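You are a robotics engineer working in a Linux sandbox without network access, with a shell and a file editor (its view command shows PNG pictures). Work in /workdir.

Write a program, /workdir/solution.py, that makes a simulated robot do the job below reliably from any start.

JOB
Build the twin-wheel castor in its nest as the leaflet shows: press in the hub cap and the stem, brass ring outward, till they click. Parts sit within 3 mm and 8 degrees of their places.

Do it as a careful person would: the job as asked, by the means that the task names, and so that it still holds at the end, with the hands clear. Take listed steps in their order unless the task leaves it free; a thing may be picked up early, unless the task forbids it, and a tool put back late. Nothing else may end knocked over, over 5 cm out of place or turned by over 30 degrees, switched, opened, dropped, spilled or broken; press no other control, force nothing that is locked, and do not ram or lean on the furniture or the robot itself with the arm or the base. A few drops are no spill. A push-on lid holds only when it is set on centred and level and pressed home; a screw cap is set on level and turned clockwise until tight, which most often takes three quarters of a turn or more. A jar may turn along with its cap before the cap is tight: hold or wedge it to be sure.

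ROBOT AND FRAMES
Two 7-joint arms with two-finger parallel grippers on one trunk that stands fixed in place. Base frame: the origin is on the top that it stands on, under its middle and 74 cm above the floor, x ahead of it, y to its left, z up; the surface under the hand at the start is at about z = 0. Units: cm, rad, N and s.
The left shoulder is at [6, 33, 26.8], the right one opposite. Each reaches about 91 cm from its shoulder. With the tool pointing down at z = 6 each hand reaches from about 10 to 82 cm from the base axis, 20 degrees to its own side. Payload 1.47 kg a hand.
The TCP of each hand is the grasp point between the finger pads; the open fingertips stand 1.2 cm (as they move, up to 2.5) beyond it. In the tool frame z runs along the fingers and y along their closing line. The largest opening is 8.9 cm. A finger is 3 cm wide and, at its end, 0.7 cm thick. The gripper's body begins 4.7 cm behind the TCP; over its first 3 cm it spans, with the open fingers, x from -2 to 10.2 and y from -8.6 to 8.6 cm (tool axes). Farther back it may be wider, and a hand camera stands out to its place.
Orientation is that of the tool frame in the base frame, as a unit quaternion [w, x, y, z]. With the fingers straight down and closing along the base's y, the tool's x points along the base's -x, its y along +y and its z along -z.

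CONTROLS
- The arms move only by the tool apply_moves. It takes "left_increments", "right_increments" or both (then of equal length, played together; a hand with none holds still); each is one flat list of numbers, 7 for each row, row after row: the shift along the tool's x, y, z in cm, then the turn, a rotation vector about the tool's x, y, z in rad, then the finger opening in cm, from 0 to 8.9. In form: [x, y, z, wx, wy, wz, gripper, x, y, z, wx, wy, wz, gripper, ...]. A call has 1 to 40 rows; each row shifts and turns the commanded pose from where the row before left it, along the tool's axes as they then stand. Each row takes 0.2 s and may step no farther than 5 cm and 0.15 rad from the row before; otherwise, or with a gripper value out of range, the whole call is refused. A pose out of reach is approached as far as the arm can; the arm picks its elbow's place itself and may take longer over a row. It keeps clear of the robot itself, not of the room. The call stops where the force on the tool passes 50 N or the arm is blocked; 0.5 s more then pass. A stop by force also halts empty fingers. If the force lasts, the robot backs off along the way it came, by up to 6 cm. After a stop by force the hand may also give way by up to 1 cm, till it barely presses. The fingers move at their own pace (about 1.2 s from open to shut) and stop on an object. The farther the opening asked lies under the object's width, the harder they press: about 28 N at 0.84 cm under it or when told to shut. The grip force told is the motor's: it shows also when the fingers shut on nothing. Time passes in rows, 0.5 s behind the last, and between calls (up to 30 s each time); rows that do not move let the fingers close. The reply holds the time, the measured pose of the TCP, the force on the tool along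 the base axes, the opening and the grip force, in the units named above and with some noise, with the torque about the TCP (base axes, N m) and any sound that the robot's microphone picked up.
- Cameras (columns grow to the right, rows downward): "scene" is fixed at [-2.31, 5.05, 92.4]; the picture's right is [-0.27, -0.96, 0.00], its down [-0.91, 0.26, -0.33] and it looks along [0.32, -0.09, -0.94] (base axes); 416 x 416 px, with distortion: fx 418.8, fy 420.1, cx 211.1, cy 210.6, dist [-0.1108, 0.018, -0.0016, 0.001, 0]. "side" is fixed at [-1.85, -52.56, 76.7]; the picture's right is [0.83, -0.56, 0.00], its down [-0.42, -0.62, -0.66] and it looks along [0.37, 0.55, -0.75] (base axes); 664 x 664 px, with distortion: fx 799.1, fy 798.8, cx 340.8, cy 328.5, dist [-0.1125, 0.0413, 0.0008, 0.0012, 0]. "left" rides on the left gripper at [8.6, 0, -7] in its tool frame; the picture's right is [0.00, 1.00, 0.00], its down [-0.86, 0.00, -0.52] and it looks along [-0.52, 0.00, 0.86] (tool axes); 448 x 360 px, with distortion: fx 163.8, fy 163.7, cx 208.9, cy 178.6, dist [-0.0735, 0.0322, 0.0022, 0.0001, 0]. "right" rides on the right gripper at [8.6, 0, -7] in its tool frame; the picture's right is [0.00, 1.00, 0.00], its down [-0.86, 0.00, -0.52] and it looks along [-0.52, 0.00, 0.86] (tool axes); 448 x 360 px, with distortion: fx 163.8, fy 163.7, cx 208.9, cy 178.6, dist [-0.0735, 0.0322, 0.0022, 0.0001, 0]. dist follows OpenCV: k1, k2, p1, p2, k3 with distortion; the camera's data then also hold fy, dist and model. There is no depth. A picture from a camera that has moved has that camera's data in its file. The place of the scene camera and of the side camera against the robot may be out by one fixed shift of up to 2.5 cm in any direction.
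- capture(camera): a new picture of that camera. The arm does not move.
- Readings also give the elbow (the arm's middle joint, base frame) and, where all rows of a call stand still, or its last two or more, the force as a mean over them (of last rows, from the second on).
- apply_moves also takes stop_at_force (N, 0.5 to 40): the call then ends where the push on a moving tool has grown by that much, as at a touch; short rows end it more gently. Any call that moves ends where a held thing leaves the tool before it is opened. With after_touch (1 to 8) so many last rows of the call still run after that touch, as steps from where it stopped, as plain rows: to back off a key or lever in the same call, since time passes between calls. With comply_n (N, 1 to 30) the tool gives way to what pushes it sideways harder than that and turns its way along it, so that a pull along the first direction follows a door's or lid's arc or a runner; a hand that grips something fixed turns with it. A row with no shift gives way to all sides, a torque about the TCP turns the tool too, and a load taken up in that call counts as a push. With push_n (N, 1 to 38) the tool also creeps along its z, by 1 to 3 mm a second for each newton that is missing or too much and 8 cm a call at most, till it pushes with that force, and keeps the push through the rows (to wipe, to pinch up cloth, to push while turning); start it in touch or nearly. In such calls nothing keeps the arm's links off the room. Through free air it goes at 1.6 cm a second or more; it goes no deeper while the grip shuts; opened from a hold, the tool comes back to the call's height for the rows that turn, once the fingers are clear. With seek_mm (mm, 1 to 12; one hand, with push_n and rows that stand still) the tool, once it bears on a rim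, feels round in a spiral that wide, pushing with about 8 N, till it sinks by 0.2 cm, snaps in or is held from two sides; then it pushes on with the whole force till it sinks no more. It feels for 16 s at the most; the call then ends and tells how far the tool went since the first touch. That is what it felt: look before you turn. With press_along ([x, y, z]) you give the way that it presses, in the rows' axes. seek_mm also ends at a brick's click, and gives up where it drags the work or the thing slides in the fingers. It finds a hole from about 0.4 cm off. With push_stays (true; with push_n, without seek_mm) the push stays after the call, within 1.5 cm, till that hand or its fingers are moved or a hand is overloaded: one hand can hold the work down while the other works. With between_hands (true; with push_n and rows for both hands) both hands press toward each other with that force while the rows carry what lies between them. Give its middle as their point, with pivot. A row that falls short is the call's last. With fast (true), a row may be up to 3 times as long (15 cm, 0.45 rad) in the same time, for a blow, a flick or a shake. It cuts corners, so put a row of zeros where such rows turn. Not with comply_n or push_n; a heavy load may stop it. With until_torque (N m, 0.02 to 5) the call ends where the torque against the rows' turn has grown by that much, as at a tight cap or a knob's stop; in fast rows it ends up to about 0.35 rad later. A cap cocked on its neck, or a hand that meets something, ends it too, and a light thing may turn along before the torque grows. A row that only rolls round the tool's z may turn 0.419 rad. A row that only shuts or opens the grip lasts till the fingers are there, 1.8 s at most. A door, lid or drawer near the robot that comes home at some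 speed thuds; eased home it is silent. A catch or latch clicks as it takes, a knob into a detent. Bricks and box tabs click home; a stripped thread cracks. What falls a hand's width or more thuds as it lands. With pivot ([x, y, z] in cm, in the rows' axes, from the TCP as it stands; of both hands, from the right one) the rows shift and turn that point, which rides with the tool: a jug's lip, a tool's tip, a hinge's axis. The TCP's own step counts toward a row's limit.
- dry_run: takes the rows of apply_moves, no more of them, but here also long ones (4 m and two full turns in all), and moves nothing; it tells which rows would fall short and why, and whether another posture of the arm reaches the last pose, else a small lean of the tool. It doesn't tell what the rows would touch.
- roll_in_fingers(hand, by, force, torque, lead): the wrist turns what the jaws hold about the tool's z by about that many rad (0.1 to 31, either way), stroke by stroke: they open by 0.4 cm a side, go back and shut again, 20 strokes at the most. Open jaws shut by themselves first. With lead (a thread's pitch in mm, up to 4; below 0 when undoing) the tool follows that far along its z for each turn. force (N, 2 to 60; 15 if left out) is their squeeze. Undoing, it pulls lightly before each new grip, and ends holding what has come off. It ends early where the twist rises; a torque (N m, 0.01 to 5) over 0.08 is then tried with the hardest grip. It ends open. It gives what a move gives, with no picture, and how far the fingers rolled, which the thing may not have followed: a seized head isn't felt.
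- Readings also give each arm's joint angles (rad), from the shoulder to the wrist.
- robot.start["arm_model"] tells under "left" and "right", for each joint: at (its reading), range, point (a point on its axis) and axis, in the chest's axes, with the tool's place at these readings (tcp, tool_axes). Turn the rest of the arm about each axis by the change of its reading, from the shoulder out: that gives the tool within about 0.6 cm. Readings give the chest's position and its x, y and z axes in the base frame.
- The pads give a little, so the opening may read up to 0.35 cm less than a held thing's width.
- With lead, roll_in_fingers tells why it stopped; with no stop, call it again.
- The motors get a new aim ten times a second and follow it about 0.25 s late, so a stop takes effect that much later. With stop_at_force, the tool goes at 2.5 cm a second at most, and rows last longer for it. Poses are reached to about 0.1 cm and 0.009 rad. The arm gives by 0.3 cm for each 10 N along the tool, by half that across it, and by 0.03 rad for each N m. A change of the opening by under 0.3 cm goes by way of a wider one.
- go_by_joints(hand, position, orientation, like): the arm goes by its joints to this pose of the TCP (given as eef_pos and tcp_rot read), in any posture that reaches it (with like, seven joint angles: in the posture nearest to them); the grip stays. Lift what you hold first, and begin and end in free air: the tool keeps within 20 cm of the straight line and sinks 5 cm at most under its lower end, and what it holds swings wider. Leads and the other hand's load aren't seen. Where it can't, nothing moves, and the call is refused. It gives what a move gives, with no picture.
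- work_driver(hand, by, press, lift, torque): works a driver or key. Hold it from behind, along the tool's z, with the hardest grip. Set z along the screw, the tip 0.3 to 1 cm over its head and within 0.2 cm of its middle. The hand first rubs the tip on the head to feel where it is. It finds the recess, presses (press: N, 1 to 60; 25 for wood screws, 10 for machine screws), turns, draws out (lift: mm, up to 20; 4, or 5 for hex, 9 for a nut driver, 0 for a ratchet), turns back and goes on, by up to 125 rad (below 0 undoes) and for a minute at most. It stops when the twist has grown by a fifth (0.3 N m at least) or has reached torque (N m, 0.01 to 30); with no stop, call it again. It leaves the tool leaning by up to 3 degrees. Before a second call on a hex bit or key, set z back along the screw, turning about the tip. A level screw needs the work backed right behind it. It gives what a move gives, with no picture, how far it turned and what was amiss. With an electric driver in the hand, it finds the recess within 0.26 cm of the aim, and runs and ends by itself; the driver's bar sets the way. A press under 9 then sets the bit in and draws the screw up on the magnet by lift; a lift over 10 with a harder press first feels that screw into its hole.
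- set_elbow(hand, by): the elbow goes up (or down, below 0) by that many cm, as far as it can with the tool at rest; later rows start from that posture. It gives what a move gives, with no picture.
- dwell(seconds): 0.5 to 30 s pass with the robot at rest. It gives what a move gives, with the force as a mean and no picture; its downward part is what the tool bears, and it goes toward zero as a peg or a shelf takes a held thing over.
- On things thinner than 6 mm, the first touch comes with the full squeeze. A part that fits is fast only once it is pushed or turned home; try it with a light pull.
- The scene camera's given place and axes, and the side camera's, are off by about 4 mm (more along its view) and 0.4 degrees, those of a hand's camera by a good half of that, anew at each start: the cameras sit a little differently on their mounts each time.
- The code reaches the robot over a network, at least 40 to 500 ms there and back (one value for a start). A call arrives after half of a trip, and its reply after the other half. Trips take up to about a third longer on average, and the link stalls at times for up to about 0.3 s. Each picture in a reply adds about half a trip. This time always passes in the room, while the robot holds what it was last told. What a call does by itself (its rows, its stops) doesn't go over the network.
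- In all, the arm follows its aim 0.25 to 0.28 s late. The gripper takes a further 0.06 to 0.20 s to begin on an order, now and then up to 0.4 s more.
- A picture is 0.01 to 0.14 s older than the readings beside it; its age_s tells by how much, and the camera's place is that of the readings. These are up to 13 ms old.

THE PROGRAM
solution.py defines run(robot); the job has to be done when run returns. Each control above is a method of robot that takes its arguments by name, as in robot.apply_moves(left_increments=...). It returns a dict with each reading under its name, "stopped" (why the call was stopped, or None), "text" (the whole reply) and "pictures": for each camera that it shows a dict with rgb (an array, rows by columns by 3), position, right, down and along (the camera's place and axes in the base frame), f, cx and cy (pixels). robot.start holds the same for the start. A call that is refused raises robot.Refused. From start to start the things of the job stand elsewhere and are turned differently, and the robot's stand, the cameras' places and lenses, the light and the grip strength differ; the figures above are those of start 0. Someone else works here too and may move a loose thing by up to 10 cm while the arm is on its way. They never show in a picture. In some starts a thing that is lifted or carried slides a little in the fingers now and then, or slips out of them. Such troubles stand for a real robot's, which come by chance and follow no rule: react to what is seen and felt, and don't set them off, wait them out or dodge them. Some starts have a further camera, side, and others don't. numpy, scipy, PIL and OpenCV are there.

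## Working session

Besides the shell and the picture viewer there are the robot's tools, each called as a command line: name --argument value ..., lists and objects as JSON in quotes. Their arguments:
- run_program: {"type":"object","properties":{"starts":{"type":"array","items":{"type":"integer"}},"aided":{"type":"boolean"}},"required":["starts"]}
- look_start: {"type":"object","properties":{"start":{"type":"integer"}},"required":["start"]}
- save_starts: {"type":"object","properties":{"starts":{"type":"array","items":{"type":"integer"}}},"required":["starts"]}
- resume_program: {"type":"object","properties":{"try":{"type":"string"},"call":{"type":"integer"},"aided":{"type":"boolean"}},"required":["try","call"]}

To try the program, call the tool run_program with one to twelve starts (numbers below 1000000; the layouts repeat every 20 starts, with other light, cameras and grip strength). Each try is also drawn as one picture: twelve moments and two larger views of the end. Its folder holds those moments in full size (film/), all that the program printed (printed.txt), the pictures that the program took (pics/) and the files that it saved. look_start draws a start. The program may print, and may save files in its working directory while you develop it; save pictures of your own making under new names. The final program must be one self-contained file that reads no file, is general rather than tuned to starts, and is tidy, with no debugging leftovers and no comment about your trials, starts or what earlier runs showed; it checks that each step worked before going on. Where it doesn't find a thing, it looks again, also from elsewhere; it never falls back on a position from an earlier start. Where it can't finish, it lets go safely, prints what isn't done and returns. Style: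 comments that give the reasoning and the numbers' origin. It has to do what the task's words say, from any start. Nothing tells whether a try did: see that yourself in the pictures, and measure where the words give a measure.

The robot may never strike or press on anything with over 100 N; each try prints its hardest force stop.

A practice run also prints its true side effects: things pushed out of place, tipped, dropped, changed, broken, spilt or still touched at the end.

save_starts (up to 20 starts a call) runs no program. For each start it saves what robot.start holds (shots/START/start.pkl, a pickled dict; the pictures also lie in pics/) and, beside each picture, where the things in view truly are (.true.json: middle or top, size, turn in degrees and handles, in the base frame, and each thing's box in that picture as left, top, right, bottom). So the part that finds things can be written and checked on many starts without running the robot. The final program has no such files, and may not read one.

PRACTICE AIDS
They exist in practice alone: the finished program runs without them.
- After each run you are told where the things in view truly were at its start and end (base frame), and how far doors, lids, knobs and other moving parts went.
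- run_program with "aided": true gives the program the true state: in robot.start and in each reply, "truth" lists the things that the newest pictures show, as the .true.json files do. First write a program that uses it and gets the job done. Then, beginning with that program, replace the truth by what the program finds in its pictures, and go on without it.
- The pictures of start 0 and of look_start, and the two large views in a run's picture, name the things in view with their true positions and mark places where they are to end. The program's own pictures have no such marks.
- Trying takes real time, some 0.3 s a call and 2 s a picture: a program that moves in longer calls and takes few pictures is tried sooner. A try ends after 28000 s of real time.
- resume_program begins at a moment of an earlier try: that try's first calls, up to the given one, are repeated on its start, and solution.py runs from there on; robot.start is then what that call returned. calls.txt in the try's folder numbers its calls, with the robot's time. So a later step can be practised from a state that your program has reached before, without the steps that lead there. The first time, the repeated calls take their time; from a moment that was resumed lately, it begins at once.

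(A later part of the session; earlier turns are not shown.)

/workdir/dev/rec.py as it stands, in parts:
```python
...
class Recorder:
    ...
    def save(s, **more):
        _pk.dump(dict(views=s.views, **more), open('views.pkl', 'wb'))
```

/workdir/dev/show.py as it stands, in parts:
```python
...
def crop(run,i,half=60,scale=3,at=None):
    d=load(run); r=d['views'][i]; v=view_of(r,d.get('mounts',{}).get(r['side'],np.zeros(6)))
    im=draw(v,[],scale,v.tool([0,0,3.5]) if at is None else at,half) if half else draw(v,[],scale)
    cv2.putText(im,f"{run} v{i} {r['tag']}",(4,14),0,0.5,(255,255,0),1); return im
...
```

```bash
cd /workdir; dev/final.sh; md5sum solution.py; sed -n 150,560p solution.py
```

```text
used once: ['__matmul__', '__add__', '__call__']
undefined: set()
long: [] lines 1831
69fca680336d57ec1c8352e8f4c11874  solution.py
    return np.vstack([filled(outline, 0.0), filled(outline, height)])


# -------------------------------------------------------------------- shapes
# The sizes are those of the kit, measured in calibrated close-ups.  Each shape has
# its own frame, which in the finished castor is turned like the nest's.  The nest's
# frame has its origin on the table under the pocket, the post on +y, the cradle on -y.
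#
# A shape has: the colour `cue` that it shows, the `yaws` to try for it, its `middle`,
# a rough `radius`, its `body` as points (to keep clear of) and its `edges` (to fit).
# A loose part also has its proper `grip`, `spare_grips` that serve only to move it,
# and `skins` by which it is known when it has fallen.

PLATE_TOP = 1.2
PLATE_MIDDLE = np.array([0.4, -0.4])
PLATE_HALF = np.array([4.8, 6.6])
SCREWS = at_height(PLATE_MIDDLE + np.array([[1, 1], [1, -1], [-1, -1], [-1, 1]]) * [3.74, 5.46], PLATE_TOP)
POST = (-1.2, 1.2, 2.7, 3.95, PLATE_TOP + 4.0)          # x from, x to, y from, y to, top
CRADLE = (-0.15, 3.75, -4.3, -3.3, PLATE_TOP + 2.4)

PIN_LENGTH, PIN_HEAD, PIN_RADIUS = 5.9, 0.4, 0.4
WHEEL_HEIGHT, FORK_HEIGHT, CAP_HEIGHT = 1.5, 1.8, 1.1
STEM_HALF, STEM_RADIUS, STEM_AXIS = 2.25, 0.55, 0.7      # it lies on a flat of its collar
COLLAR_HALF, RING_AT, RING_HALF = 0.3, -1.53, 0.15
SOCKET_X, SOCKET_Y = 1.8, -4.4                           # the socket's mouth in the fork's frame

# The leaflet's face leans back by its run; its stand reaches back to its depth.
LEAFLET_WIDTH, LEAFLET_HEIGHT, LEAFLET_RUN, LEAFLET_DEPTH = 42.0, 26.5, 14.0, 19.3

# What rises from the inside of an edge to its outside, as weights on red, green and blue.
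LIGHTER = np.array([0.25, 0.5, 0.25])
GREENER = np.array([-1.5, 3.0, -1.5])
LESS_BLUE = np.array([0.7, 0.3, -1.0])
LESS_BRASS = np.array([-1.2, -0.3, 1.5])

# How the fingers take a part: the point between the pads, the part's width there, the tool's
# headings for the left arm and the right (None: any), and how far off the pads' middle the point may be.
Grip = namedtuple("Grip", "at width headings play")
ACROSS, LENGTHWISE = (np.pi / 2, -np.pi / 2), (0.0, np.pi)

# A piece of a part's skin that shows a cue: points, and at each the normal times the area it stands for.
Skin = namedtuple("Skin", "cue points areas")


def face(cue, outline, z, up, inner=0.0, weight=1.0):
    """A level face inside an outline, from the share `inner` of the way out from its middle."""
    middle, points, areas = outline.mean(0), [], []
    spokes = outline - middle
    wedges = np.abs(np.sum(spokes * np.roll(spokes, 1, 0)[:, ::-1] * [1, -1], 1)) / 2
    bounds = np.linspace(inner, 1, int(3 * (1 - inner)) + 2)
    for low, high in zip(bounds, bounds[1:]):
        points.append(at_height(middle + spokes * (low + high) / 2, z))
        areas.append(np.outer(wedges * (high ** 2 - low ** 2) * weight, up * UP))
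    return Skin(cue, np.vstack(points), np.vstack(areas))


def wall(cue, outline, low, high, weight=1.0):
    """The upright wall along an outline."""
    points, normals = outline
    count = max(2, int((high - low) / 0.5))
    area = np.linalg.norm(points[1] - points[0]) * (high - low) / count * weight
    return Skin(cue, np.vstack([at_height(points, z) for z in np.linspace(low, high, 2 * count + 1)[1::2]]),
                np.tile(at_height(normals * area, 0.0), (count, 1)))


class Edges:
    """Points on a shape's visible edges, with their tangents and outward directions."""

    def __init__(self, points, tangents, outward, colour, rim):
        self.points, self.tangents, self.outward = points, tangents, outward
        self.colour = np.broadcast_to(colour, points.shape)
        self.rim = np.broadcast_to(rim, len(points))     # part of the outer silhouette?

    def __add__(self, other):
        return Edges(*(np.concatenate([mine, getattr(other, name)]) for name, mine in vars(self).items()))

    def only(self, chosen):
        return Edges(*(values[chosen] for values in vars(self).values()))


def level_edge(outline, z, colour, rim=False):
    points, normals = outline
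    return Edges(at_height(points, z), at_height(normals[:, ::-1] * [-1, 1], 0.0),
                 at_height(normals, 0.0), colour, rim)


def silhouette(outline, profile, eye, colour):
    """Silhouette of an upright prism whose wall follows (inset, height) pairs, seen from eye."""
    points, normals = outline
    inset, height = np.array(profile).T
    out = np.sum((points - eye[:2]) * normals, 1)[:, None] - inset
    level = np.argmax(out / np.maximum(eye[2] - height, 0.1), axis=1)
    return level_edge((points - inset[level, None] * normals, normals), height[level], colour, True)


def filleted(height, foot, top):
    """The wall profile of a prism whose lower and upper edges are rounded by these radii."""
    angles = np.linspace(0, np.pi / 2, 5)
    return ([(foot * (1 - np.sin(a)), foot * (1 - np.cos(a))) for a in angles]
            + [(top * (1 - np.cos(a)), height - top * (1 - np.sin(a))) for a in angles])


class Plate:
    name, cue, yaws = "nest", "grey", np.radians(np.arange(-30, 31, 3))
    outline = rounded_outline(PLATE_MIDDLE + np.array([[1, -1], [1, 1], [-1, 1], [-1, -1]]) * PLATE_HALF,
                              [0.6] * 4, 0.6)
    middle, radius = np.r_[PLATE_MIDDLE, 0.6], 8.0
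    body = np.vstack([patch(*(PLATE_MIDDLE[0] + PLATE_HALF[0] * np.array([-1, 1])),
                            *(PLATE_MIDDLE[1] + PLATE_HALF[1] * np.array([-1, 1])), PLATE_TOP, 0.45),
                      block(*POST), block(*CRADLE)])

    def edges(self, eye):
        return silhouette(self.outline, filleted(PLATE_TOP, 0.0, 0.08), eye, GREENER)


class Wheel:
    name, cue, yaws = "wheel", "dark", [0.0]
    outline = circle(2.5, 48)
    middle, radius, body = np.array([0, 0, 0.75]), 2.5, solid(outline[0], WHEEL_HEIGHT)
    grip, spare_grips = Grip((0, 0, 0.7), 5.0, None, 0.9), []
    skins = [face("dark", circle(2.45, 14)[0], WHEEL_HEIGHT, 1), face("dark", circle(2.45, 14)[0], 0.0, -1),
             wall("dark", circle(2.5, 18), 0.05, WHEEL_HEIGHT - 0.05)]

    def edges(self, eye):
        # The black hub inside the grey tyre gives the sharpest circle.
        return (silhouette(self.outline, filleted(WHEEL_HEIGHT, 0.25, 0.25), eye, GREENER)
                + level_edge(circle(2.05, 64), WHEEL_HEIGHT, LIGHTER))


class Fork:
    name, cue, yaws = "fork", "dark", np.radians(np.arange(0, 360, 8))
    outline = rounded_outline([(2.9, -4.4), (2.9, 0.35), (1.0, 1.85), (-1.9, 1.85), (-1.9, -1.0),
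                               (0.75, -2.8), (0.75, -4.4)], [0.1, 0.7, 0.7, 0.7, 0.7, 0.05, 0.1], 0.3)
    middle, radius, body = np.array([0.7, -0.9, 0.9]), 3.0, solid(outline[0], FORK_HEIGHT)
    grip = Grip((0.5, -0.3, 0.7), 4.8, ACROSS, 0.9)      # on its two parallel sides
    spare_grips = [Grip((0.8, -1.28, 0.7), 6.25, LENGTHWISE, 0.5), Grip((1.82, -4.4, 0.7), 2.15, ACROSS, 0.0)]
    skins = [face("dark", outline[0][::3], FORK_HEIGHT, 1), face("dark", outline[0][::3], 0.0, -1),
             wall("dark", (outline[0][::3], outline[1][::3]), 0.0, FORK_HEIGHT)]

    def edges(self, eye):
        return (silhouette(self.outline, filleted(FORK_HEIGHT, 0.08, 0.08), eye, LIGHTER)
                + level_edge(circle(0.43, 20), FORK_HEIGHT, LIGHTER))


class Cap:
    name, cue, yaws = "hub cap", "blue", [0.0]
    outline = circle(1.2, 40)
    middle, radius, body = np.array([0, 0, 0.55]), 1.2, solid(outline[0], CAP_HEIGHT)
    grip, spare_grips = Grip((0, 0, 0.65), 2.4, None, 1.0), []
    skins = [face("blue", circle(1.1, 10)[0], CAP_HEIGHT, 1), face("blue", circle(1.2, 10)[0], 0.0, -1),
             wall("blue", circle(1.2, 16), 0.0, CAP_HEIGHT - 0.1),
             face("bore", circle(0.3, 4)[0], 0.0, -1, weight=4),         # only this tells which way up it is
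             face("plain", circle(0.3, 4)[0], CAP_HEIGHT, 1, weight=4)]

    def edges(self, eye):
        return silhouette(self.outline, filleted(CAP_HEIGHT, 0.05, 0.25), eye, LESS_BLUE)


class Pin:
    name, cue, yaws = "axle pin", "blue", [0.0]
    outline = circle(1.2, 40)
    middle, radius = np.array([0, 0, 0.2]), 1.2
    body = np.vstack([solid(outline[0], PIN_HEAD), column(0, 0, PIN_RADIUS, PIN_LENGTH)[::5]])
    grip, spare_grips = Grip((0, 0, 3.85), 0.8, None, 0.9), []          # the upper 2.5 cm of the shank
    skins = [face("blue", circle(1.2, 10)[0], PIN_HEAD, 1, 0.4), face("blue", circle(1.2, 10)[0], 0.0, -1),
             wall("blue", circle(1.2, 16), 0.0, PIN_HEAD), wall("steel", circle(PIN_RADIUS, 8), 0.9, PIN_LENGTH, 0.6)]

    def edges(self, eye):
        # The head's wall is dark; the blue ends at the foot of its rounded edge.
        rim = level_edge(self.outline, PIN_HEAD - 0.1, LESS_BLUE, True)
        # Leave out the stretch of the head that the shank hides.
        sight = eye - rim.points
        t = np.clip(-np.sum(rim.points[:, :2] * sight[:, :2], 1) / np.sum(sight[:, :2] ** 2, 1),
                    0, PIN_LENGTH / abs(eye[2]))
        return rim.only(np.linalg.norm(rim.points[:, :2] + t[:, None] * sight[:, :2], axis=1) > PIN_RADIUS + 0.15)


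class Stem:
    """Lies along y, the plain end on +y and the brass ring on -y; the origin is under the collar."""
    name, cue, yaws = "stem", "grey", np.radians(np.arange(0, 360, 8))
    middle, radius = np.array([0, 0, STEM_AXIS]), 1.6
    body = np.vstack([patch(-half, half, -length, length, STEM_AXIS + side * height) for side in (1, -1) for
                      half, length, height in ((STEM_RADIUS, STEM_HALF, STEM_RADIUS), (0.8, COLLAR_HALF, STEM_AXIS))])
    grip = Grip((0, -1.9, 0.65), 1.1, ACROSS, 0.0)       # the ring end, the pads' edges just behind the collar
    spare_grips = [Grip((0, y, 0.65), 1.1, ACROSS, 0.0) for y in (1.9, 2.9, -2.9)]
    spare_grips += [Grip((0, 0, 0.65), 2 * STEM_HALF, LENGTHWISE, 1.0)]
    skins = [wall("steel", circle(STEM_RADIUS, 8), -STEM_HALF, STEM_HALF),
             wall("brass", circle(STEM_RADIUS, 8), RING_AT - RING_HALF, RING_AT + RING_HALF, 2)]
    # The skins were made upright; the stem lies along y.
    skins = [Skin(cue, points[:, [0, 2, 1]] + [0, 0, STEM_AXIS], areas[:, [0, 2, 1]]) for cue, points, areas in skins]

    def edges(self, eye):
        axis = np.array([0.0, 1.0, 0.0])
        facing = unit((eye - self.middle) * [1, 0, 1])
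        side = np.cross(axis, facing)

        def arc(y, radius, angles, outward, colour, rim):
            radial = np.outer(np.cos(angles), facing) + np.outer(np.sin(angles), side)
            return Edges(self.middle + y * axis + radius * radial, np.cross(axis, radial),
                         np.tile(outward * axis, (len(angles), 1)), colour, rim)

        stations = np.r_[np.linspace(-1.9, -0.6, 7), np.linspace(0.6, 1.8, 7)]
        edges = arc(RING_AT + RING_HALF, STEM_RADIUS, np.linspace(-1, 1, 7), 1, LESS_BRASS, False)
        edges += arc(RING_AT - RING_HALF, STEM_RADIUS, np.linspace(-1, 1, 7), -1, LESS_BRASS, False)
        for sign in (1, -1):
            edges += Edges(self.middle + np.outer(stations, axis) + sign * STEM_RADIUS * side,
                           np.tile(axis, (len(stations), 1)), np.tile(sign * side, (len(stations), 1)),
                           GREENER, True)
            # The silhouette of an end is its upper rim, or its lower one where the end face shows.
            lower = np.pi if sign * eye[1] > STEM_HALF else 0.0
            edges += arc(sign * STEM_HALF, 0.38, lower + np.linspace(-0.8, 0.8, 5), sign, GREENER, True)
        return edges


PLATE, WHEEL, FORK, CAP, PIN, STEM = Plate(), Wheel(), Fork(), Cap(), Pin(), Stem()


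# ------------------------------------------------------------------- the hand

# The camera's place and axes and the largest opening, from the robot's data.
CAMERA_ON_TOOL = Pose((8.6, 0, -7.0), np.array([[0, -0.8552, -0.5183], [1, 0, 0], [0, -0.5183, 0.8552]]))
WIDEST = 8.9


def finger_reach(opening):
    """How far the tips stand beyond the TCP: they swing on 5.5 cm links, 1.2 cm open, 2.5 cm shut."""
    return np.sqrt(5.5 ** 2 - (opening / 2 - 0.9) ** 2) - 3.0


def hand_boxes(opening, shut=None):
    """The hand as boxes in the tool frame: x from, x to, |y| from, |y| to, lowest z.

    With `shut`, the boxes hold all that the fingers sweep as they close to that width.
    """
    shut = opening if shut is None else shut
    pad, tip = opening / 2, finger_reach(shut)
    return np.array([(-1.5, 1.5, shut / 2, pad + 0.7, tip),          # the thin end of a finger
                     (-1.5, 1.5, pad, pad + 1.4, tip - 0.8),         # the rest of it
                     (-1.5, 1.5, pad, pad + 3.2, tip - 4.2),         # its knuckle
                     (-1.0, 1.0, pad, pad + 5.2, tip - 5.8),         # its link
                     (-2.7, 2.7, 0.0, 5.4, -4.5),                    # body
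                     (-3.9, 3.9, 0.0, 5.4, -7.5),
                     (-5.8, 0.0, 0.0, 1.6, -7.9),                    # box on its back
                     (3.0, 11.0, 0.0, 1.7, -6.3),                    # camera
                     (-6.0, 6.0, 0.0, 3.5, -16.0),                   # wrist, which is round
                     (-3.5, 3.5, 0.0, 6.0, -16.0)])


def clearance(tool, boxes, points):
    """Least distance from boxes on the tool to some points; each box reaches back past the wrist."""
    local = tool.inv(points)
    x, y, z = local[(abs(local[:, 0]) < 14) & (abs(local[:, 1]) < 13) & (local[:, 2] > -34)].T[:, :, None]
    x0, x1, y0, y1, lowest = boxes.T
    gaps = np.stack([np.maximum(x0 - x, x - x1), np.maximum(y0 - abs(y), abs(y) - y1), z - lowest])
    return np.min(np.linalg.norm(np.maximum(gaps, 0), axis=0) + np.minimum(gaps.max(0), 0), initial=9.0)


def height_of(tool, boxes):
    """How far boxes on the tool are above the table."""
    return min(tool(np.c_[boxes[:, side], np.zeros(len(boxes)), boxes[:, 4]])[:, 2].min() for side in (0, 1))


# ------------------------------------------------------------------- pictures

def sample(image, pixels):
    """Bilinear values of an image at an array of (column, row) places."""
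    where = pixels.reshape(-1, 2).T[::-1]
    planes = image.reshape(image.shape[:2] + (-1,))
    values = [ndimage.map_coordinates(planes[..., k], where, order=1, mode="nearest") for k in range(planes.shape[2])]
    return np.stack(values, -1).reshape(pixels.shape[:-1] + image.shape[2:])


class View:
    """A hand camera's picture, with the tool pose at which it was taken."""

    def __init__(self, picture, tool, opening, mount):
        self.tool, self.opening = tool, opening
        self.focal = np.array([picture["f"], picture.get("fy", picture["f"])])
        self.centre = np.array([picture["cx"], picture["cy"]]) - 0.5    # pixel middles at whole numbers
        self.dist = np.array(picture.get("dist", np.zeros(5)), float)
        self.remount(mount)
        rgb = np.asarray(picture["rgb"], np.float32)
        lens = np.array([[self.focal[0], 0, self.centre[0]], [0, self.focal[1], self.centre[1]], [0, 0, 1]])
        pixels = np.float32(np.dstack(np.meshgrid(np.arange(rgb.shape[1]), np.arange(rgb.shape[0]))))
        self.rays = cv2.undistortPoints(pixels.reshape(-1, 1, 2), lens, self.dist, P=lens).reshape(pixels.shape)
        self.open_view = self._clear_of_hand(rgb.shape[:2])
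        self._compare_with_table(rgb)

    def remount(self, mount):
        self.camera = self.tool @ CAMERA_ON_TOOL @ Pose.nudge(mount)

    def project(self, points):
        local = (np.asarray(points, float) - self.camera.pos) @ self.camera.rot
        depth = np.maximum(local[..., 2], 0.05)
        x, y = np.clip(local[..., 0] / depth, -3, 3), np.clip(local[..., 1] / depth, -3, 3)
        k1, k2, p1, p2, k3 = self.dist
        r2 = x * x + y * y
        gain = 1 + r2 * (k1 + r2 * (k2 + r2 * k3))
        return np.stack([x * gain + 2 * p1 * x * y + p2 * (r2 + 2 * x * x),
                         y * gain + p1 * (r2 + 2 * y * y) + 2 * p2 * x * y], -1) * self.focal + self.centre

    def scale(self, point):
        """Pixels per cm at a point."""
        return self.focal[0] / max((point - self.camera.pos) @ self.camera.rot[:, 2], 1.0)

    def sees(self, pixels):
        return sample(self.open_view, pixels) > 0.5

    def clear_of(self, things, grow=0):
        """The open view less the outlines of some convex point sets."""
        usable = self.open_view.copy()
        for points in things:
            usable[self.hull(points, grow)] = 0
        return usable

    def hull(self, points, grow=0):
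        """Mask of the convex hull of those of the points that lie before the camera."""
        local = self.camera.inv(points)
        local = local[local[:, 2] > 0.5]
        mask = np.zeros(self.rays.shape[:2], np.uint8)
        if len(local):
            # Straight edges are drawn without distortion, and the mask is then bent like the picture.
            corners = np.round(local[:, :2] / local[:, 2:] * self.focal + self.centre).astype(np.int32)
            canvas = np.zeros(np.add(mask.shape, 60), np.uint8)
            cv2.fillConvexPoly(canvas, cv2.convexHull(corners + 30), 1)
            mask = cv2.remap(canvas, self.rays + 30, None, cv2.INTER_NEAREST)
        return cv2.dilate(mask, np.ones((2 * grow + 1,) * 2, np.uint8)) > 0

    def _clear_of_hand(self, size):
        clear = np.zeros(size, bool)
        clear[2:int(self.centre[1] + 0.66 * self.focal[1]), 2:-2] = True    # lower down is the hand's body
        for x0, x1, y0, y1, tip in hand_boxes(self.opening)[:3]:
            for sign in (1, -1):
                corners = [(x, sign * y, z) for x in (x0, x1) for y, z in
                           ((y0, tip), (y1, tip), (y0, -6.0), (y1 + 1.5, -6.0))]
                clear &= ~self.hull(self.tool(corners), 1)
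        return clear.astype(np.float32)

    def _compare_with_table(self, rgb):
        """Cues that ignore exposure, colour cast and shadow: log colour ratios against the green top."""
        logs = np.log(cv2.GaussianBlur(rgb, (0, 0), 0.8) + 6)
        green = logs @ np.float32([-0.5, 1, -0.5])
        clear = self.open_view > 0
        # Grey things are 0.15 to 0.2 less green than the top, which is the greenest large area.
        table = clear & (green > np.percentile(green[clear], 85) - 0.075)
        typical = np.median(logs[table], axis=0)
        weight = table.astype(np.float32)
        local = ((cv2.GaussianBlur(logs * weight[..., None], (0, 0), 14) + 0.02 * typical)
                 / (cv2.GaussianBlur(weight, (0, 0), 14)[..., None] + 0.02))
        ratio = logs - local
        blue = np.clip((ratio[..., 2] - ratio[..., 0] - 0.15) / 0.5, 0, 1)
        grey = np.clip(ratio @ np.float32([0.5, -1, 0.5]) / 0.16, 0, 1)
        # The walls of black parts mirror the green, but are darker than any shadow.
        black = np.clip((-ratio.mean(2) - 0.4) / 0.4, 0, 1) * (1 - blue)
        # White balance: the top gets its colour under neutral light.
        self.image = rgb * (np.float32([0.90, 1.12, 0.97]) / np.maximum(np.exp(typical) - 6, 10))
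        brass = np.clip((self.image @ np.float32(-LESS_BRASS) / (self.image.mean(2) + 0.1) - 0.1) / 0.3, 0, 1)
        self.cues = {"blue": blue, "grey": grey * (1 - blue), "dark": np.maximum(black, grey * (1 - blue)),
                     "dim": np.clip((-ratio.mean(2) - 0.15) / 0.3, 0, 1) * (1 - blue), "brass": brass}

    def odd_within(self, region):
        """How much each pixel of a region differs from the median of the region about it."""
        nearest = ndimage.distance_transform_edt(~region, return_distances=False, return_indices=True)
        levels = np.uint8(np.clip(128 + 60 * np.log(self.image + 0.05), 0, 255))[tuple(nearest)]
        return np.abs(np.float32(levels) - cv2.medianBlur(levels, 23)).max(2) / 60

    def in_picture(self, edges, pose):
        """Pixel places and outward unit normals of a shape's edges."""
        points = pose(edges.points)
        pixels = self.project(points)
        along = unit(self.project(points + 0.02 * edges.tangents @ pose.rot.T) - pixels)
        normals = along[:, ::-1] * [1, -1]
        outward = self.project(points + 0.02 * edges.outward @ pose.rot.T) - pixels
        return pixels, normals * np.where(np.sum(normals * outward, 1) < 0, -1, 1)[:, None]

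    def trace(self, shape, pose, reach):
        """Finds each edge point's colour step within `reach` pixels along its normal.

        Returns the edges in sight, where their steps lie, their normals and which were found.
        """
        edges = shape.edges(pose.inv(self.camera.pos))
        pixels, normals = self.in_picture(edges, pose)
        seen = self.sees(pixels + normals) & self.sees(pixels - normals)
        edges, pixels, normals = edges.only(seen), pixels[seen], normals[seen]
        offsets = np.arange(-reach - 1.5, reach + 1.6, 0.5)
        lines = pixels[:, None] + offsets[:, None] * normals[:, None]
        across = 0.7 * (normals[:, ::-1] * [1, -1])[:, None]
        colours = sum(sample(self.image, lines + k * across) for k in (-1, 0, 1)) / 3
        profile = np.einsum("nsc,nc->ns", colours, edges.colour)
        slope = profile[:, 4:] + profile[:, 3:-1] - profile[:, 1:-3] - profile[:, :-4]
        offsets = offsets[2:-2]
        best = 1 + np.argmax((slope * np.exp(-0.3 * (offsets / reach) ** 2))[:, 1:-1], axis=1)
        before, peak, after = (slope[np.arange(len(best)), best + k] for k in (-1, 0, 1))
        # A parabola through the three steepest samples places the step between them.
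        vertex = 0.5 * (before - after) / np.minimum(before - 2 * peak + after, -1e-6)
        shift = offsets[best] + 0.5 * np.clip(vertex, -1, 1)
        found = (peak > 0.05) & (peak >= np.maximum(before, after) - 0.01)
        return edges, pixels + shift[:, None] * normals, normals, found


def fit(view, shape, place, start, spread, reaches=(3.0, 2.0, 1.5)):
    """Adjusts the parameters of place(parameters) -> Pose till the shape's edges meet the picture's.

    `spread` is how far each parameter is expected to lie from `start`.  Returns the
    parameters and the share of the edge points in sight that agree within 0.8 pixel.
    """
    start = values = np.array(start, float)
    agreement = 0.0
    for reach in reaches:
        edges, targets, normals, found = view.trace(shape, place(values), reach)
        if found.sum() < 10:
```

run_program --starts '[100,101,102,103,104,105,106,107,108,109,110,111]' --aided false

```text
start 100: the program ran to its end; ended at 749 s after 436 calls; force stops 0; side effects: none; picture: runs/045_start100/film.png
truly, at the start (base frame, cm): axle pin middle [21.0, 4.9, 3.0], turned -33.0 degrees; tyred wheel middle [34.5, 5.7, 0.8], turned 59.0 degrees; tyred wheel middle [35.1, -17.9, 0.8], turned 167.0 degrees; castor fork middle [32.5, 16.7, 0.9], turned 112.0 degrees; hub cap middle [30.0, -29.6, 0.6], turned 143.0 degrees; castor stem middle [28.6, -24.1, 0.7], turned 3.0 degrees; leaflet middle [60.0, 1.8, 13.3], turned -85.0 degrees
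truly, at the end (base frame, cm): axle pin middle [33.0, -2.9, 3.7], turned -56.0 degrees; tyred wheel middle [33.0, -2.9, 2.0], turned 61.0 degrees; tyred wheel middle [33.0, -2.9, 5.3], turned -133.0 degrees; castor fork middle [33.4, -4.1, 3.6], turned 96.0 degrees; hub cap middle [33.0, -2.9, 6.7], turned -82.0 degrees; castor stem middle [34.7, -7.6, 3.6], turned 0.0 degrees
Step 3: the fork slipped out of the fingers.
Step 6: the stem slipped out of the fingers.
The castor is built.

start 101: the program ran to its end; ended at 430 s after 259 calls; force stops 0; side effects: none; picture: runs/045_start101/film.png
truly, at the start (base frame, cm): axle pin middle [18.2, 15.8, 3.0], turned 61.0 degrees; tyred wheel middle [42.4, 27.2, 0.8], turned 153.0 degrees; tyred wheel middle [24.2, -8.8, 0.8], turned -25.0 degrees; castor fork middle [33.0, 38.6, 0.9], turned 87.0 degrees; hub cap middle [31.5, 20.7, 0.6], turned -150.0 degrees; castor stem middle [33.9, -6.4, 0.7], turned -12.0 degrees; leaflet middle [58.7, 13.0, 13.3], turned -92.0 degrees
truly, at the end (base frame, cm): axle pin middle [33.0, 12.1, 3.7], turned 30.0 degrees; tyred wheel middle [33.0, 12.1, 2.0], turned 108.0 degrees; tyred wheel middle [33.0, 12.1, 5.3], turned -11.0 degrees; castor fork middle [33.5, 10.9, 3.6], turned 100.0 degrees; hub cap middle [33.0, 12.1, 6.7], turned 117.0 degrees; castor stem middle [34.8, 7.4, 3.6], turned 1.0 degrees
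Step 5: the fingers shut at 0.0 cm, not on the hub cap.
The castor is built.

start 102: the program ran to its end; ended at 622 s after 338 calls; force stops 0; side effects: none; picture: runs/045_start102/film.png
truly, at the start (base frame, cm): axle pin middle [16.7, 4.3, 3.0], turned 138.0 degrees; tyred wheel middle [33.8, 18.2, 0.8], turned 133.0 degrees; tyred wheel middle [10.5, -9.8, 0.8], turned -178.0 degrees; castor fork middle [17.0, 17.7, 0.9], turned 117.0 degrees; hub cap middle [21.6, -13.7, 0.6], turned 59.0 degrees; castor stem middle [10.0, -18.5, 0.7], turned -33.0 degrees; leaflet middle [49.8, -8.5, 13.3], turned -87.0 degrees
truly, at the end (base frame, cm): axle pin middle [23.0, -2.9, 3.7], turned 123.0 degrees; tyred wheel middle [23.0, -3.0, 5.3], turned 33.0 degrees; tyred wheel middle [23.0, -3.0, 2.0], turned -165.0 degrees; castor fork middle [23.4, -4.1, 3.6], turned 98.0 degrees; hub cap middle [23.0, -2.9, 6.7], turned 74.0 degrees; castor stem middle [24.7, -7.6, 3.6], turned 0.0 degrees; armrest sleeve middle [36.4, 87.5, 8.1], turned -87.0 degrees
Step 3: the fingers shut at 0.0 cm, not on the fork.
Step 6: room had to be made to take the stem.
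The castor is built.

start 103: the program ran to its end; ended at 480 s after 315 calls; force stops 0; side effects: none; picture: runs/045_start103/film.png
truly, at the start (base frame, cm): axle pin middle [20.7, 18.6, 3.0], turned 61.0 degrees; tyred wheel middle [41.0, 4.7, 0.8], turned 147.0 degrees; tyred wheel middle [21.5, 6.8, 0.8], turned -139.0 degrees; castor fork middle [38.7, 22.2, 0.9], turned 74.0 degrees; hub cap middle [38.9, -16.0, 0.6], turned 51.0 degrees; castor stem middle [37.4, -6.3, 0.7], turned -43.0 degrees; leaflet middle [56.3, 11.9, 13.3], turned -91.0 degrees
truly, at the end (base frame, cm): axle pin middle [33.0, 2.1, 3.7], turned 30.0 degrees; tyred wheel middle [33.0, 2.1, 5.3], turned 56.0 degrees; tyred wheel middle [33.0, 2.1, 2.0], turned -154.0 degrees; castor fork middle [33.4, 0.9, 3.6], turned 97.0 degrees; hub cap middle [33.0, 2.1, 6.7], turned 112.0 degrees; castor stem middle [34.7, -2.6, 3.6], turned 0.0 degrees
Step 6: room had to be made to take the stem.
The castor is built.

start 104: the program ran to its end; ended at 402 s after 287 calls; force stops 0; side effects: none; picture: runs/045_start104/film.png
truly, at the start (base frame, cm): axle pin middle [21.1, -4.3, 3.0], turned 140.0 degrees; tyred wheel middle [19.8, 11.4, 0.8], turned -20.0 degrees; tyred wheel middle [38.6, 11.8, 0.8], turned 124.0 degrees; castor fork middle [31.9, 27.9, 0.9], turned 109.0 degrees; hub cap middle [22.1, -24.2, 0.6], turned -29.0 degrees; castor stem middle [26.9, -17.0, 0.7], turned 22.0 degrees; leaflet middle [55.0, -1.4, 13.3], turned -85.0 degrees
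truly, at the end (base frame, cm): axle pin middle [33.0, 2.1, 3.7], turned 168.0 degrees; tyred wheel middle [33.0, 2.1, 2.0], turned -35.0 degrees; tyred wheel middle [33.0, 2.1, 5.3], turned 168.0 degrees; castor fork middle [33.5, 0.9, 3.6], turned 95.0 degrees; hub cap middle [33.0, 2.1, 6.7], turned -45.0 degrees; castor stem middle [34.7, -2.6, 3.6], turned 0.0 degrees
The castor is built.

start 105: the program ran to its end; ended at 471 s after 278 calls; force stops 0; side effects: none; picture: runs/045_start105/film.png
truly, at the start (base frame, cm): axle pin middle [41.7, 11.9, 3.0], turned -123.0 degrees; tyred wheel middle [20.4, 18.6, 0.8], turned -86.0 degrees; tyred wheel middle [32.6, -33.6, 0.8], turned -11.0 degrees; castor fork middle [34.5, 21.0, 0.9], turned 95.0 degrees; hub cap middle [42.4, -12.9, 0.6], turned 178.0 degrees; castor stem middle [23.3, -18.0, 0.7], turned -20.0 degrees; leaflet middle [55.6, 8.0, 13.3], turned -90.0 degrees
truly, at the end (base frame, cm): axle pin middle [33.0, -2.9, 3.7], turned -169.0 degrees; tyred wheel middle [33.0, -2.9, 5.3], turned -121.0 degrees; tyred wheel middle [33.0, -2.9, 2.0], turned 80.0 degrees; castor fork middle [33.5, -4.1, 3.6], turned 99.0 degrees; hub cap middle [33.0, -2.9, 6.7], turned 102.0 degrees; castor stem middle [34.8, -7.6, 3.6], turned 1.0 degrees
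The castor is built.

start 106: the program ran to its end; ended at 410 s after 273 calls; force stops 0; side effects: none; picture: runs/045_start106/film.png
truly, at the start (base frame, cm): axle pin middle [19.3, 11.6, 3.0], turned -122.0 degrees; tyred wheel middle [25.8, 15.5, 0.8], turned -2.0 degrees; tyred wheel middle [23.3, -4.6, 0.8], turned -89.0 degrees; castor fork middle [24.6, 30.6, 0.9], turned 110.0 degrees; hub cap middle [36.5, 3.8, 0.6], turned -60.0 degrees; castor stem middle [35.5, -4.5, 0.7], turned 24.0 degrees; leaflet middle [58.0, 7.6, 13.3], turned -78.0 degrees
truly, at the end (base frame, cm): axle pin middle [33.0, 12.1, 3.7], turned -149.0 degrees; tyred wheel middle [33.0, 12.1, 2.0], turned -91.0 degrees; tyred wheel middle [33.0, 12.1, 5.3], turned -31.0 degrees; castor fork middle [33.5, 10.9, 3.6], turned 97.0 degrees; hub cap middle [33.0, 12.1, 6.7], turned -57.0 degrees; castor stem middle [34.9, 7.4, 3.6], turned 1.0 degrees
The castor is built.

start 107: the program ran to its end; ended at 455 s after 325 calls; force stops 0; side effects: none; picture: runs/045_start107/film.png
truly, at the start (base frame, cm): axle pin middle [18.6, 10.9, 3.0], turned 27.0 degrees; tyred wheel middle [23.6, 17.8, 0.8], turned 47.0 degrees; tyred wheel middle [22.2, -14.4, 0.8], turned 36.0 degrees; castor fork middle [19.2, 31.0, 0.9], turned 111.0 degrees; hub cap middle [11.6, 11.9, 0.6], turned -65.0 degrees; castor stem middle [27.6, -2.2, 0.7], turned 1.0 degrees; leaflet middle [50.0, -3.0, 13.3], turned -72.0 degrees
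truly, at the end (base frame, cm): axle pin middle [28.0, 7.1, 3.7], turned 10.0 degrees; tyred wheel middle [28.0, 7.1, 2.0], turned 11.0 degrees; tyred wheel middle [28.0, 7.1, 5.3], turned 78.0 degrees; castor fork middle [28.5, 5.9, 3.6], turned 96.0 degrees; hub cap middle [28.0, 7.1, 6.7], turned -100.0 degrees; castor stem middle [29.7, 2.4, 3.6], turned 0.0 degrees
Step 3: room had to be made to take the fork.
The castor is built.

start 108: the program ran to its end; ended at 614 s after 346 calls; force stops 0; side effects: none; picture: runs/045_start108/film.png
truly, at the start (base frame, cm): axle pin middle [36.2, 10.8, 3.0], turned -118.0 degrees; tyred wheel middle [26.1, -7.6, 0.8], turned 25.0 degrees; tyred wheel middle [26.7, -17.8, 0.8], turned -83.0 degrees; castor fork middle [36.6, 21.6, 0.9], turned 135.0 degrees; hub cap middle [18.8, 0.0, 0.6], turned 49.0 degrees; castor stem middle [33.9, -9.9, 0.7], turned -2.0 degrees; leaflet middle [56.8, -4.5, 13.3], turned -88.0 degrees
truly, at the end (base frame, cm): axle pin middle [33.0, 2.1, 3.7], turned -169.0 degrees; tyred wheel middle [33.0, 2.1, 2.0], turned 77.0 degrees; tyred wheel middle [33.0, 2.1, 5.3], turned -23.0 degrees; castor fork middle [33.5, 0.9, 3.6], turned 96.0 degrees; hub cap middle [33.0, 2.1, 6.7], turned 32.0 degrees; castor stem middle [34.8, -2.6, 3.6], turned -180.0 degrees
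Step 2: the fingers met something beside the wheel.
Step 6: the stem slipped out of the fingers.
The castor is built.

start 109: the program ran to its end; ended at 406 s after 262 calls; force stops 0; side effects: none; picture: runs/045_start109/film.png
truly, at the start (base frame, cm): axle pin middle [23.7, 5.3, 3.0], turned -81.0 degrees; tyred wheel middle [19.0, 19.9, 0.8], turned 21.0 degrees; tyred wheel middle [25.2, -3.0, 0.8], turned -131.0 degrees; castor fork middle [28.5, 22.3, 0.9], turned 135.0 degrees; hub cap middle [35.4, -26.3, 0.6], turned 81.0 degrees; castor stem middle [25.8, -15.3, 0.7], turned -32.0 degrees; leaflet middle [53.6, -2.4, 13.3], turned -74.0 degrees
truly, at the end (base frame, cm): axle pin middle [33.0, 2.1, 3.7], turned -111.0 degrees; tyred wheel middle [33.0, 2.0, 5.3], turned 21.0 degrees; tyred wheel middle [33.0, 2.1, 2.0], turned -55.0 degrees; castor fork middle [33.5, 0.9, 3.6], turned 96.0 degrees; hub cap middle [33.0, 2.1, 6.7], turned 157.0 degrees; castor stem middle [34.8, -2.6, 3.6], turned 0.0 degrees
The castor is built.

start 110: the program ran to its end; ended at 406 s after 260 calls; force stops 0; side effects: none; picture: runs/045_start110/film.png
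truly, at the start (base frame, cm): axle pin middle [40.7, 9.2, 3.0], turned 161.0 degrees; tyred wheel middle [42.8, -4.3, 0.8], turned -80.0 degrees; tyred wheel middle [15.8, -7.3, 0.8], turned -128.0 degrees; castor fork middle [29.5, 15.2, 0.9], turned 156.0 degrees; hub cap middle [41.7, -14.0, 0.6], turned 4.0 degrees; castor stem middle [32.8, -23.8, 0.7], turned -9.0 degrees; leaflet middle [59.7, -5.7, 13.3], turned -91.0 degrees
truly, at the end (base frame, cm): axle pin middle [33.0, -7.9, 3.7], turned 100.0 degrees; tyred wheel middle [32.9, -7.9, 2.0], turned -18.0 degrees; tyred wheel middle [33.0, -7.9, 5.3], turned -116.0 degrees; castor fork middle [33.4, -9.1, 3.6], turned 96.0 degrees; hub cap middle [33.0, -7.9, 6.7], turned 93.0 degrees; castor stem middle [34.7, -12.6, 3.6], turned 0.0 degrees
The castor is built.

start 111: the program ran to its end; ended at 351 s after 277 calls; force stops 0; side effects: none; picture: runs/045_start111/film.png
truly, at the start (base frame, cm): axle pin middle [36.3, 22.2, 3.0], turned -164.0 degrees; tyred wheel middle [13.9, 7.7, 0.8], turned -115.0 degrees; tyred wheel middle [21.4, -29.6, 0.8], turned -90.0 degrees; castor fork middle [28.6, 12.4, 0.9], turned 79.0 degrees; hub cap middle [19.1, -10.3, 0.6], turned -63.0 degrees; castor stem middle [31.7, -7.4, 0.7], turned -38.0 degrees; leaflet middle [51.5, 8.7, 13.3], turned -91.0 degrees
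truly, at the end (base frame, cm): axle pin middle [27.9, 2.1, 3.7], turned 151.0 degrees; tyred wheel middle [27.9, 2.0, 2.0], turned -130.0 degrees; tyred wheel middle [28.0, 2.0, 5.3], turned -57.0 degrees; castor fork middle [28.4, 0.9, 3.6], turned 99.0 degrees; hub cap middle [27.9, 2.1, 6.7], turned -35.0 degrees; castor stem middle [29.7, -2.6, 3.6], turned 0.0 degrees
The castor is built.
```

View /workdir/runs/045_start108/film.png

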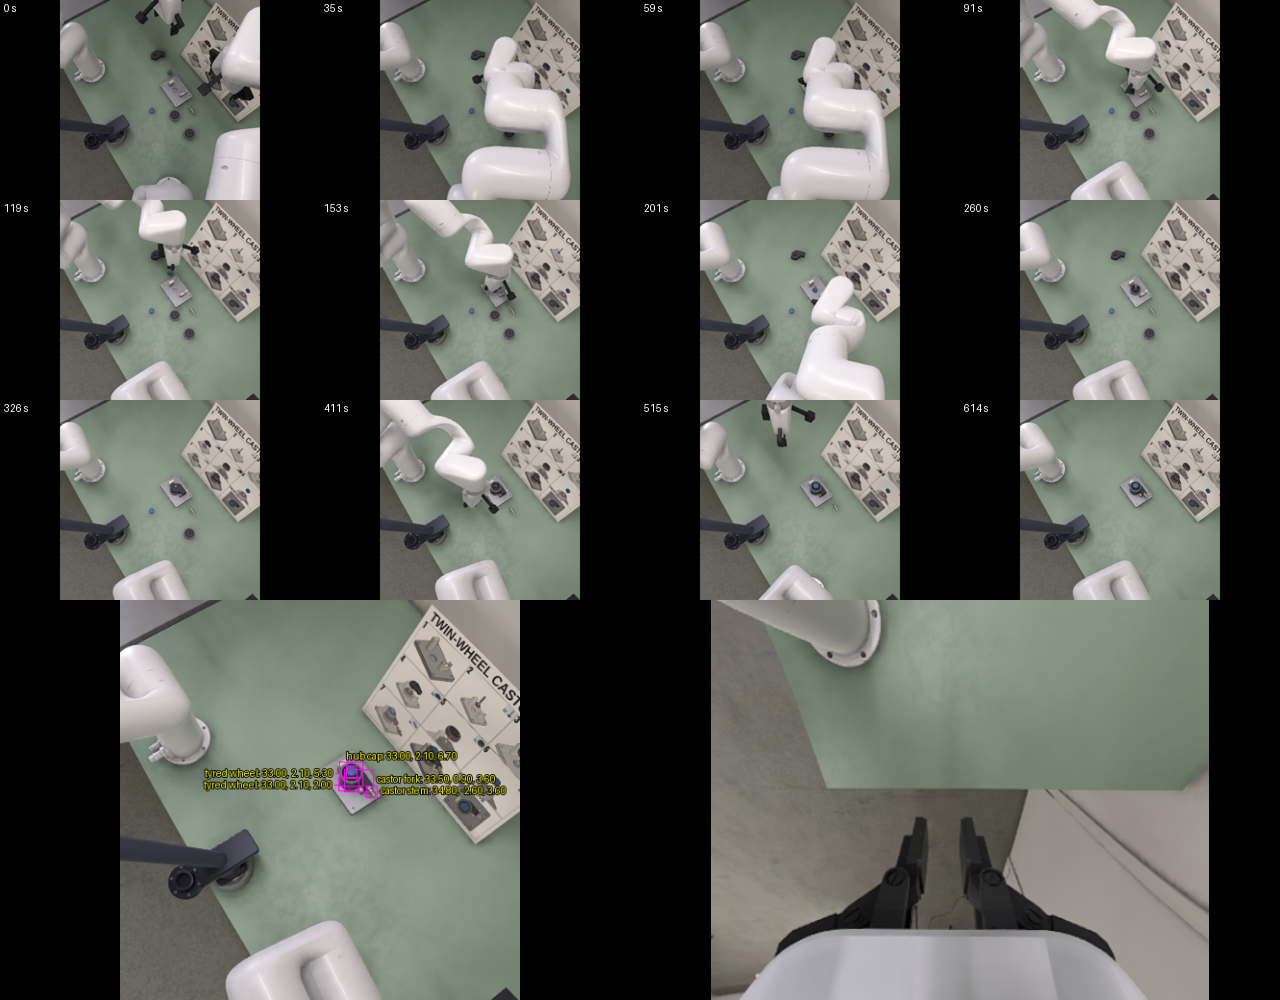

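```bash
cd /workdir; ls runs/045_start108 runs/045_start108/film; ls runs/045_start108/pics | tail -12
```

```text
runs/045_start108:
calls.txt
film
film.png
pics
printed.txt
solution.py

runs/045_start108/film:
00_0s.png
01_35s.png
02_59s.png
03_91s.png
04_119s.png
05_153s.png
06_201s.png
07_260s.png
08_326s.png
09_411s.png
10_515s.png
11_614s.png
338_right.json
338_right.png
342_right.json
342_right.png
347_right.json
347_right.png
351_right.json
351_right.png
356_right.json
356_right.png
368_right.json
368_right.png
```

```bash
cd /workdir; python3 - <<'P'
from PIL import Image
a=Image.open('runs/045_start108/pics/368_right.png'); b=Image.open('runs/045_start108/film/11_614s.png'); print(a.size,b.size)
A=a.crop((140,120,290,260)).resize((750,700),Image.LANCZOS)
s=b.size[0]/416
B=b.crop((int(215*s),int(160*s),int(285*s),int(225*s))).resize((754,700),Image.LANCZOS)
o=Image.new('RGB',(1504,700)); o.paste(A,(0,0)); o.paste(B,(750,0)); o.save('v/ring108.png')
P
```

```text
(448, 360) (640, 400)
```

View /workdir/v/ring108.png

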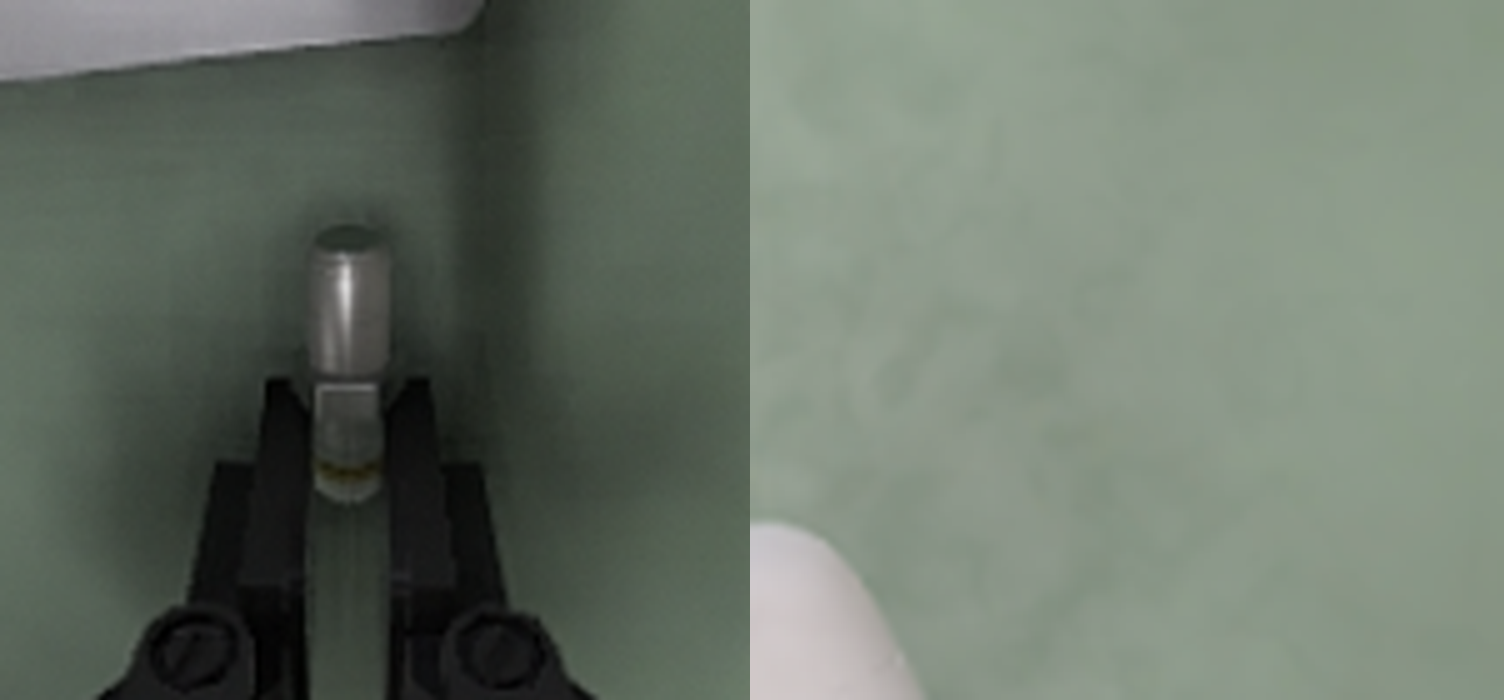

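```bash
cd /workdir; python3 - <<'P'
from PIL import Image
o=Image.new('RGB',(1500,500))
for i,(r,c) in enumerate((('045_start108',(355,183)),('045_start104',None),('045_start109',None))):
    import glob
    b=Image.open(sorted(glob.glob(f'runs/{r}/film/11_*'))[0]).convert('RGB')
    import numpy as np
    if c is None:
        a=np.asarray(b).astype(int); m=(a[...,2]-a[...,0]>35)&(a[...,2]>a[...,1]+10); m[:,430:]=0; m[:,:290]=0
        ys,xs=np.nonzero(m); c=(int(np.median(xs))+6,int(np.median(ys))+10)
    o.paste(b.crop((c[0]-32,c[1]-32,c[0]+32,c[1]+32)).resize((500,500),Image.LANCZOS),(500*i,0))
o.save('v/ring108b.png')
P
```

```text
(no output)
```

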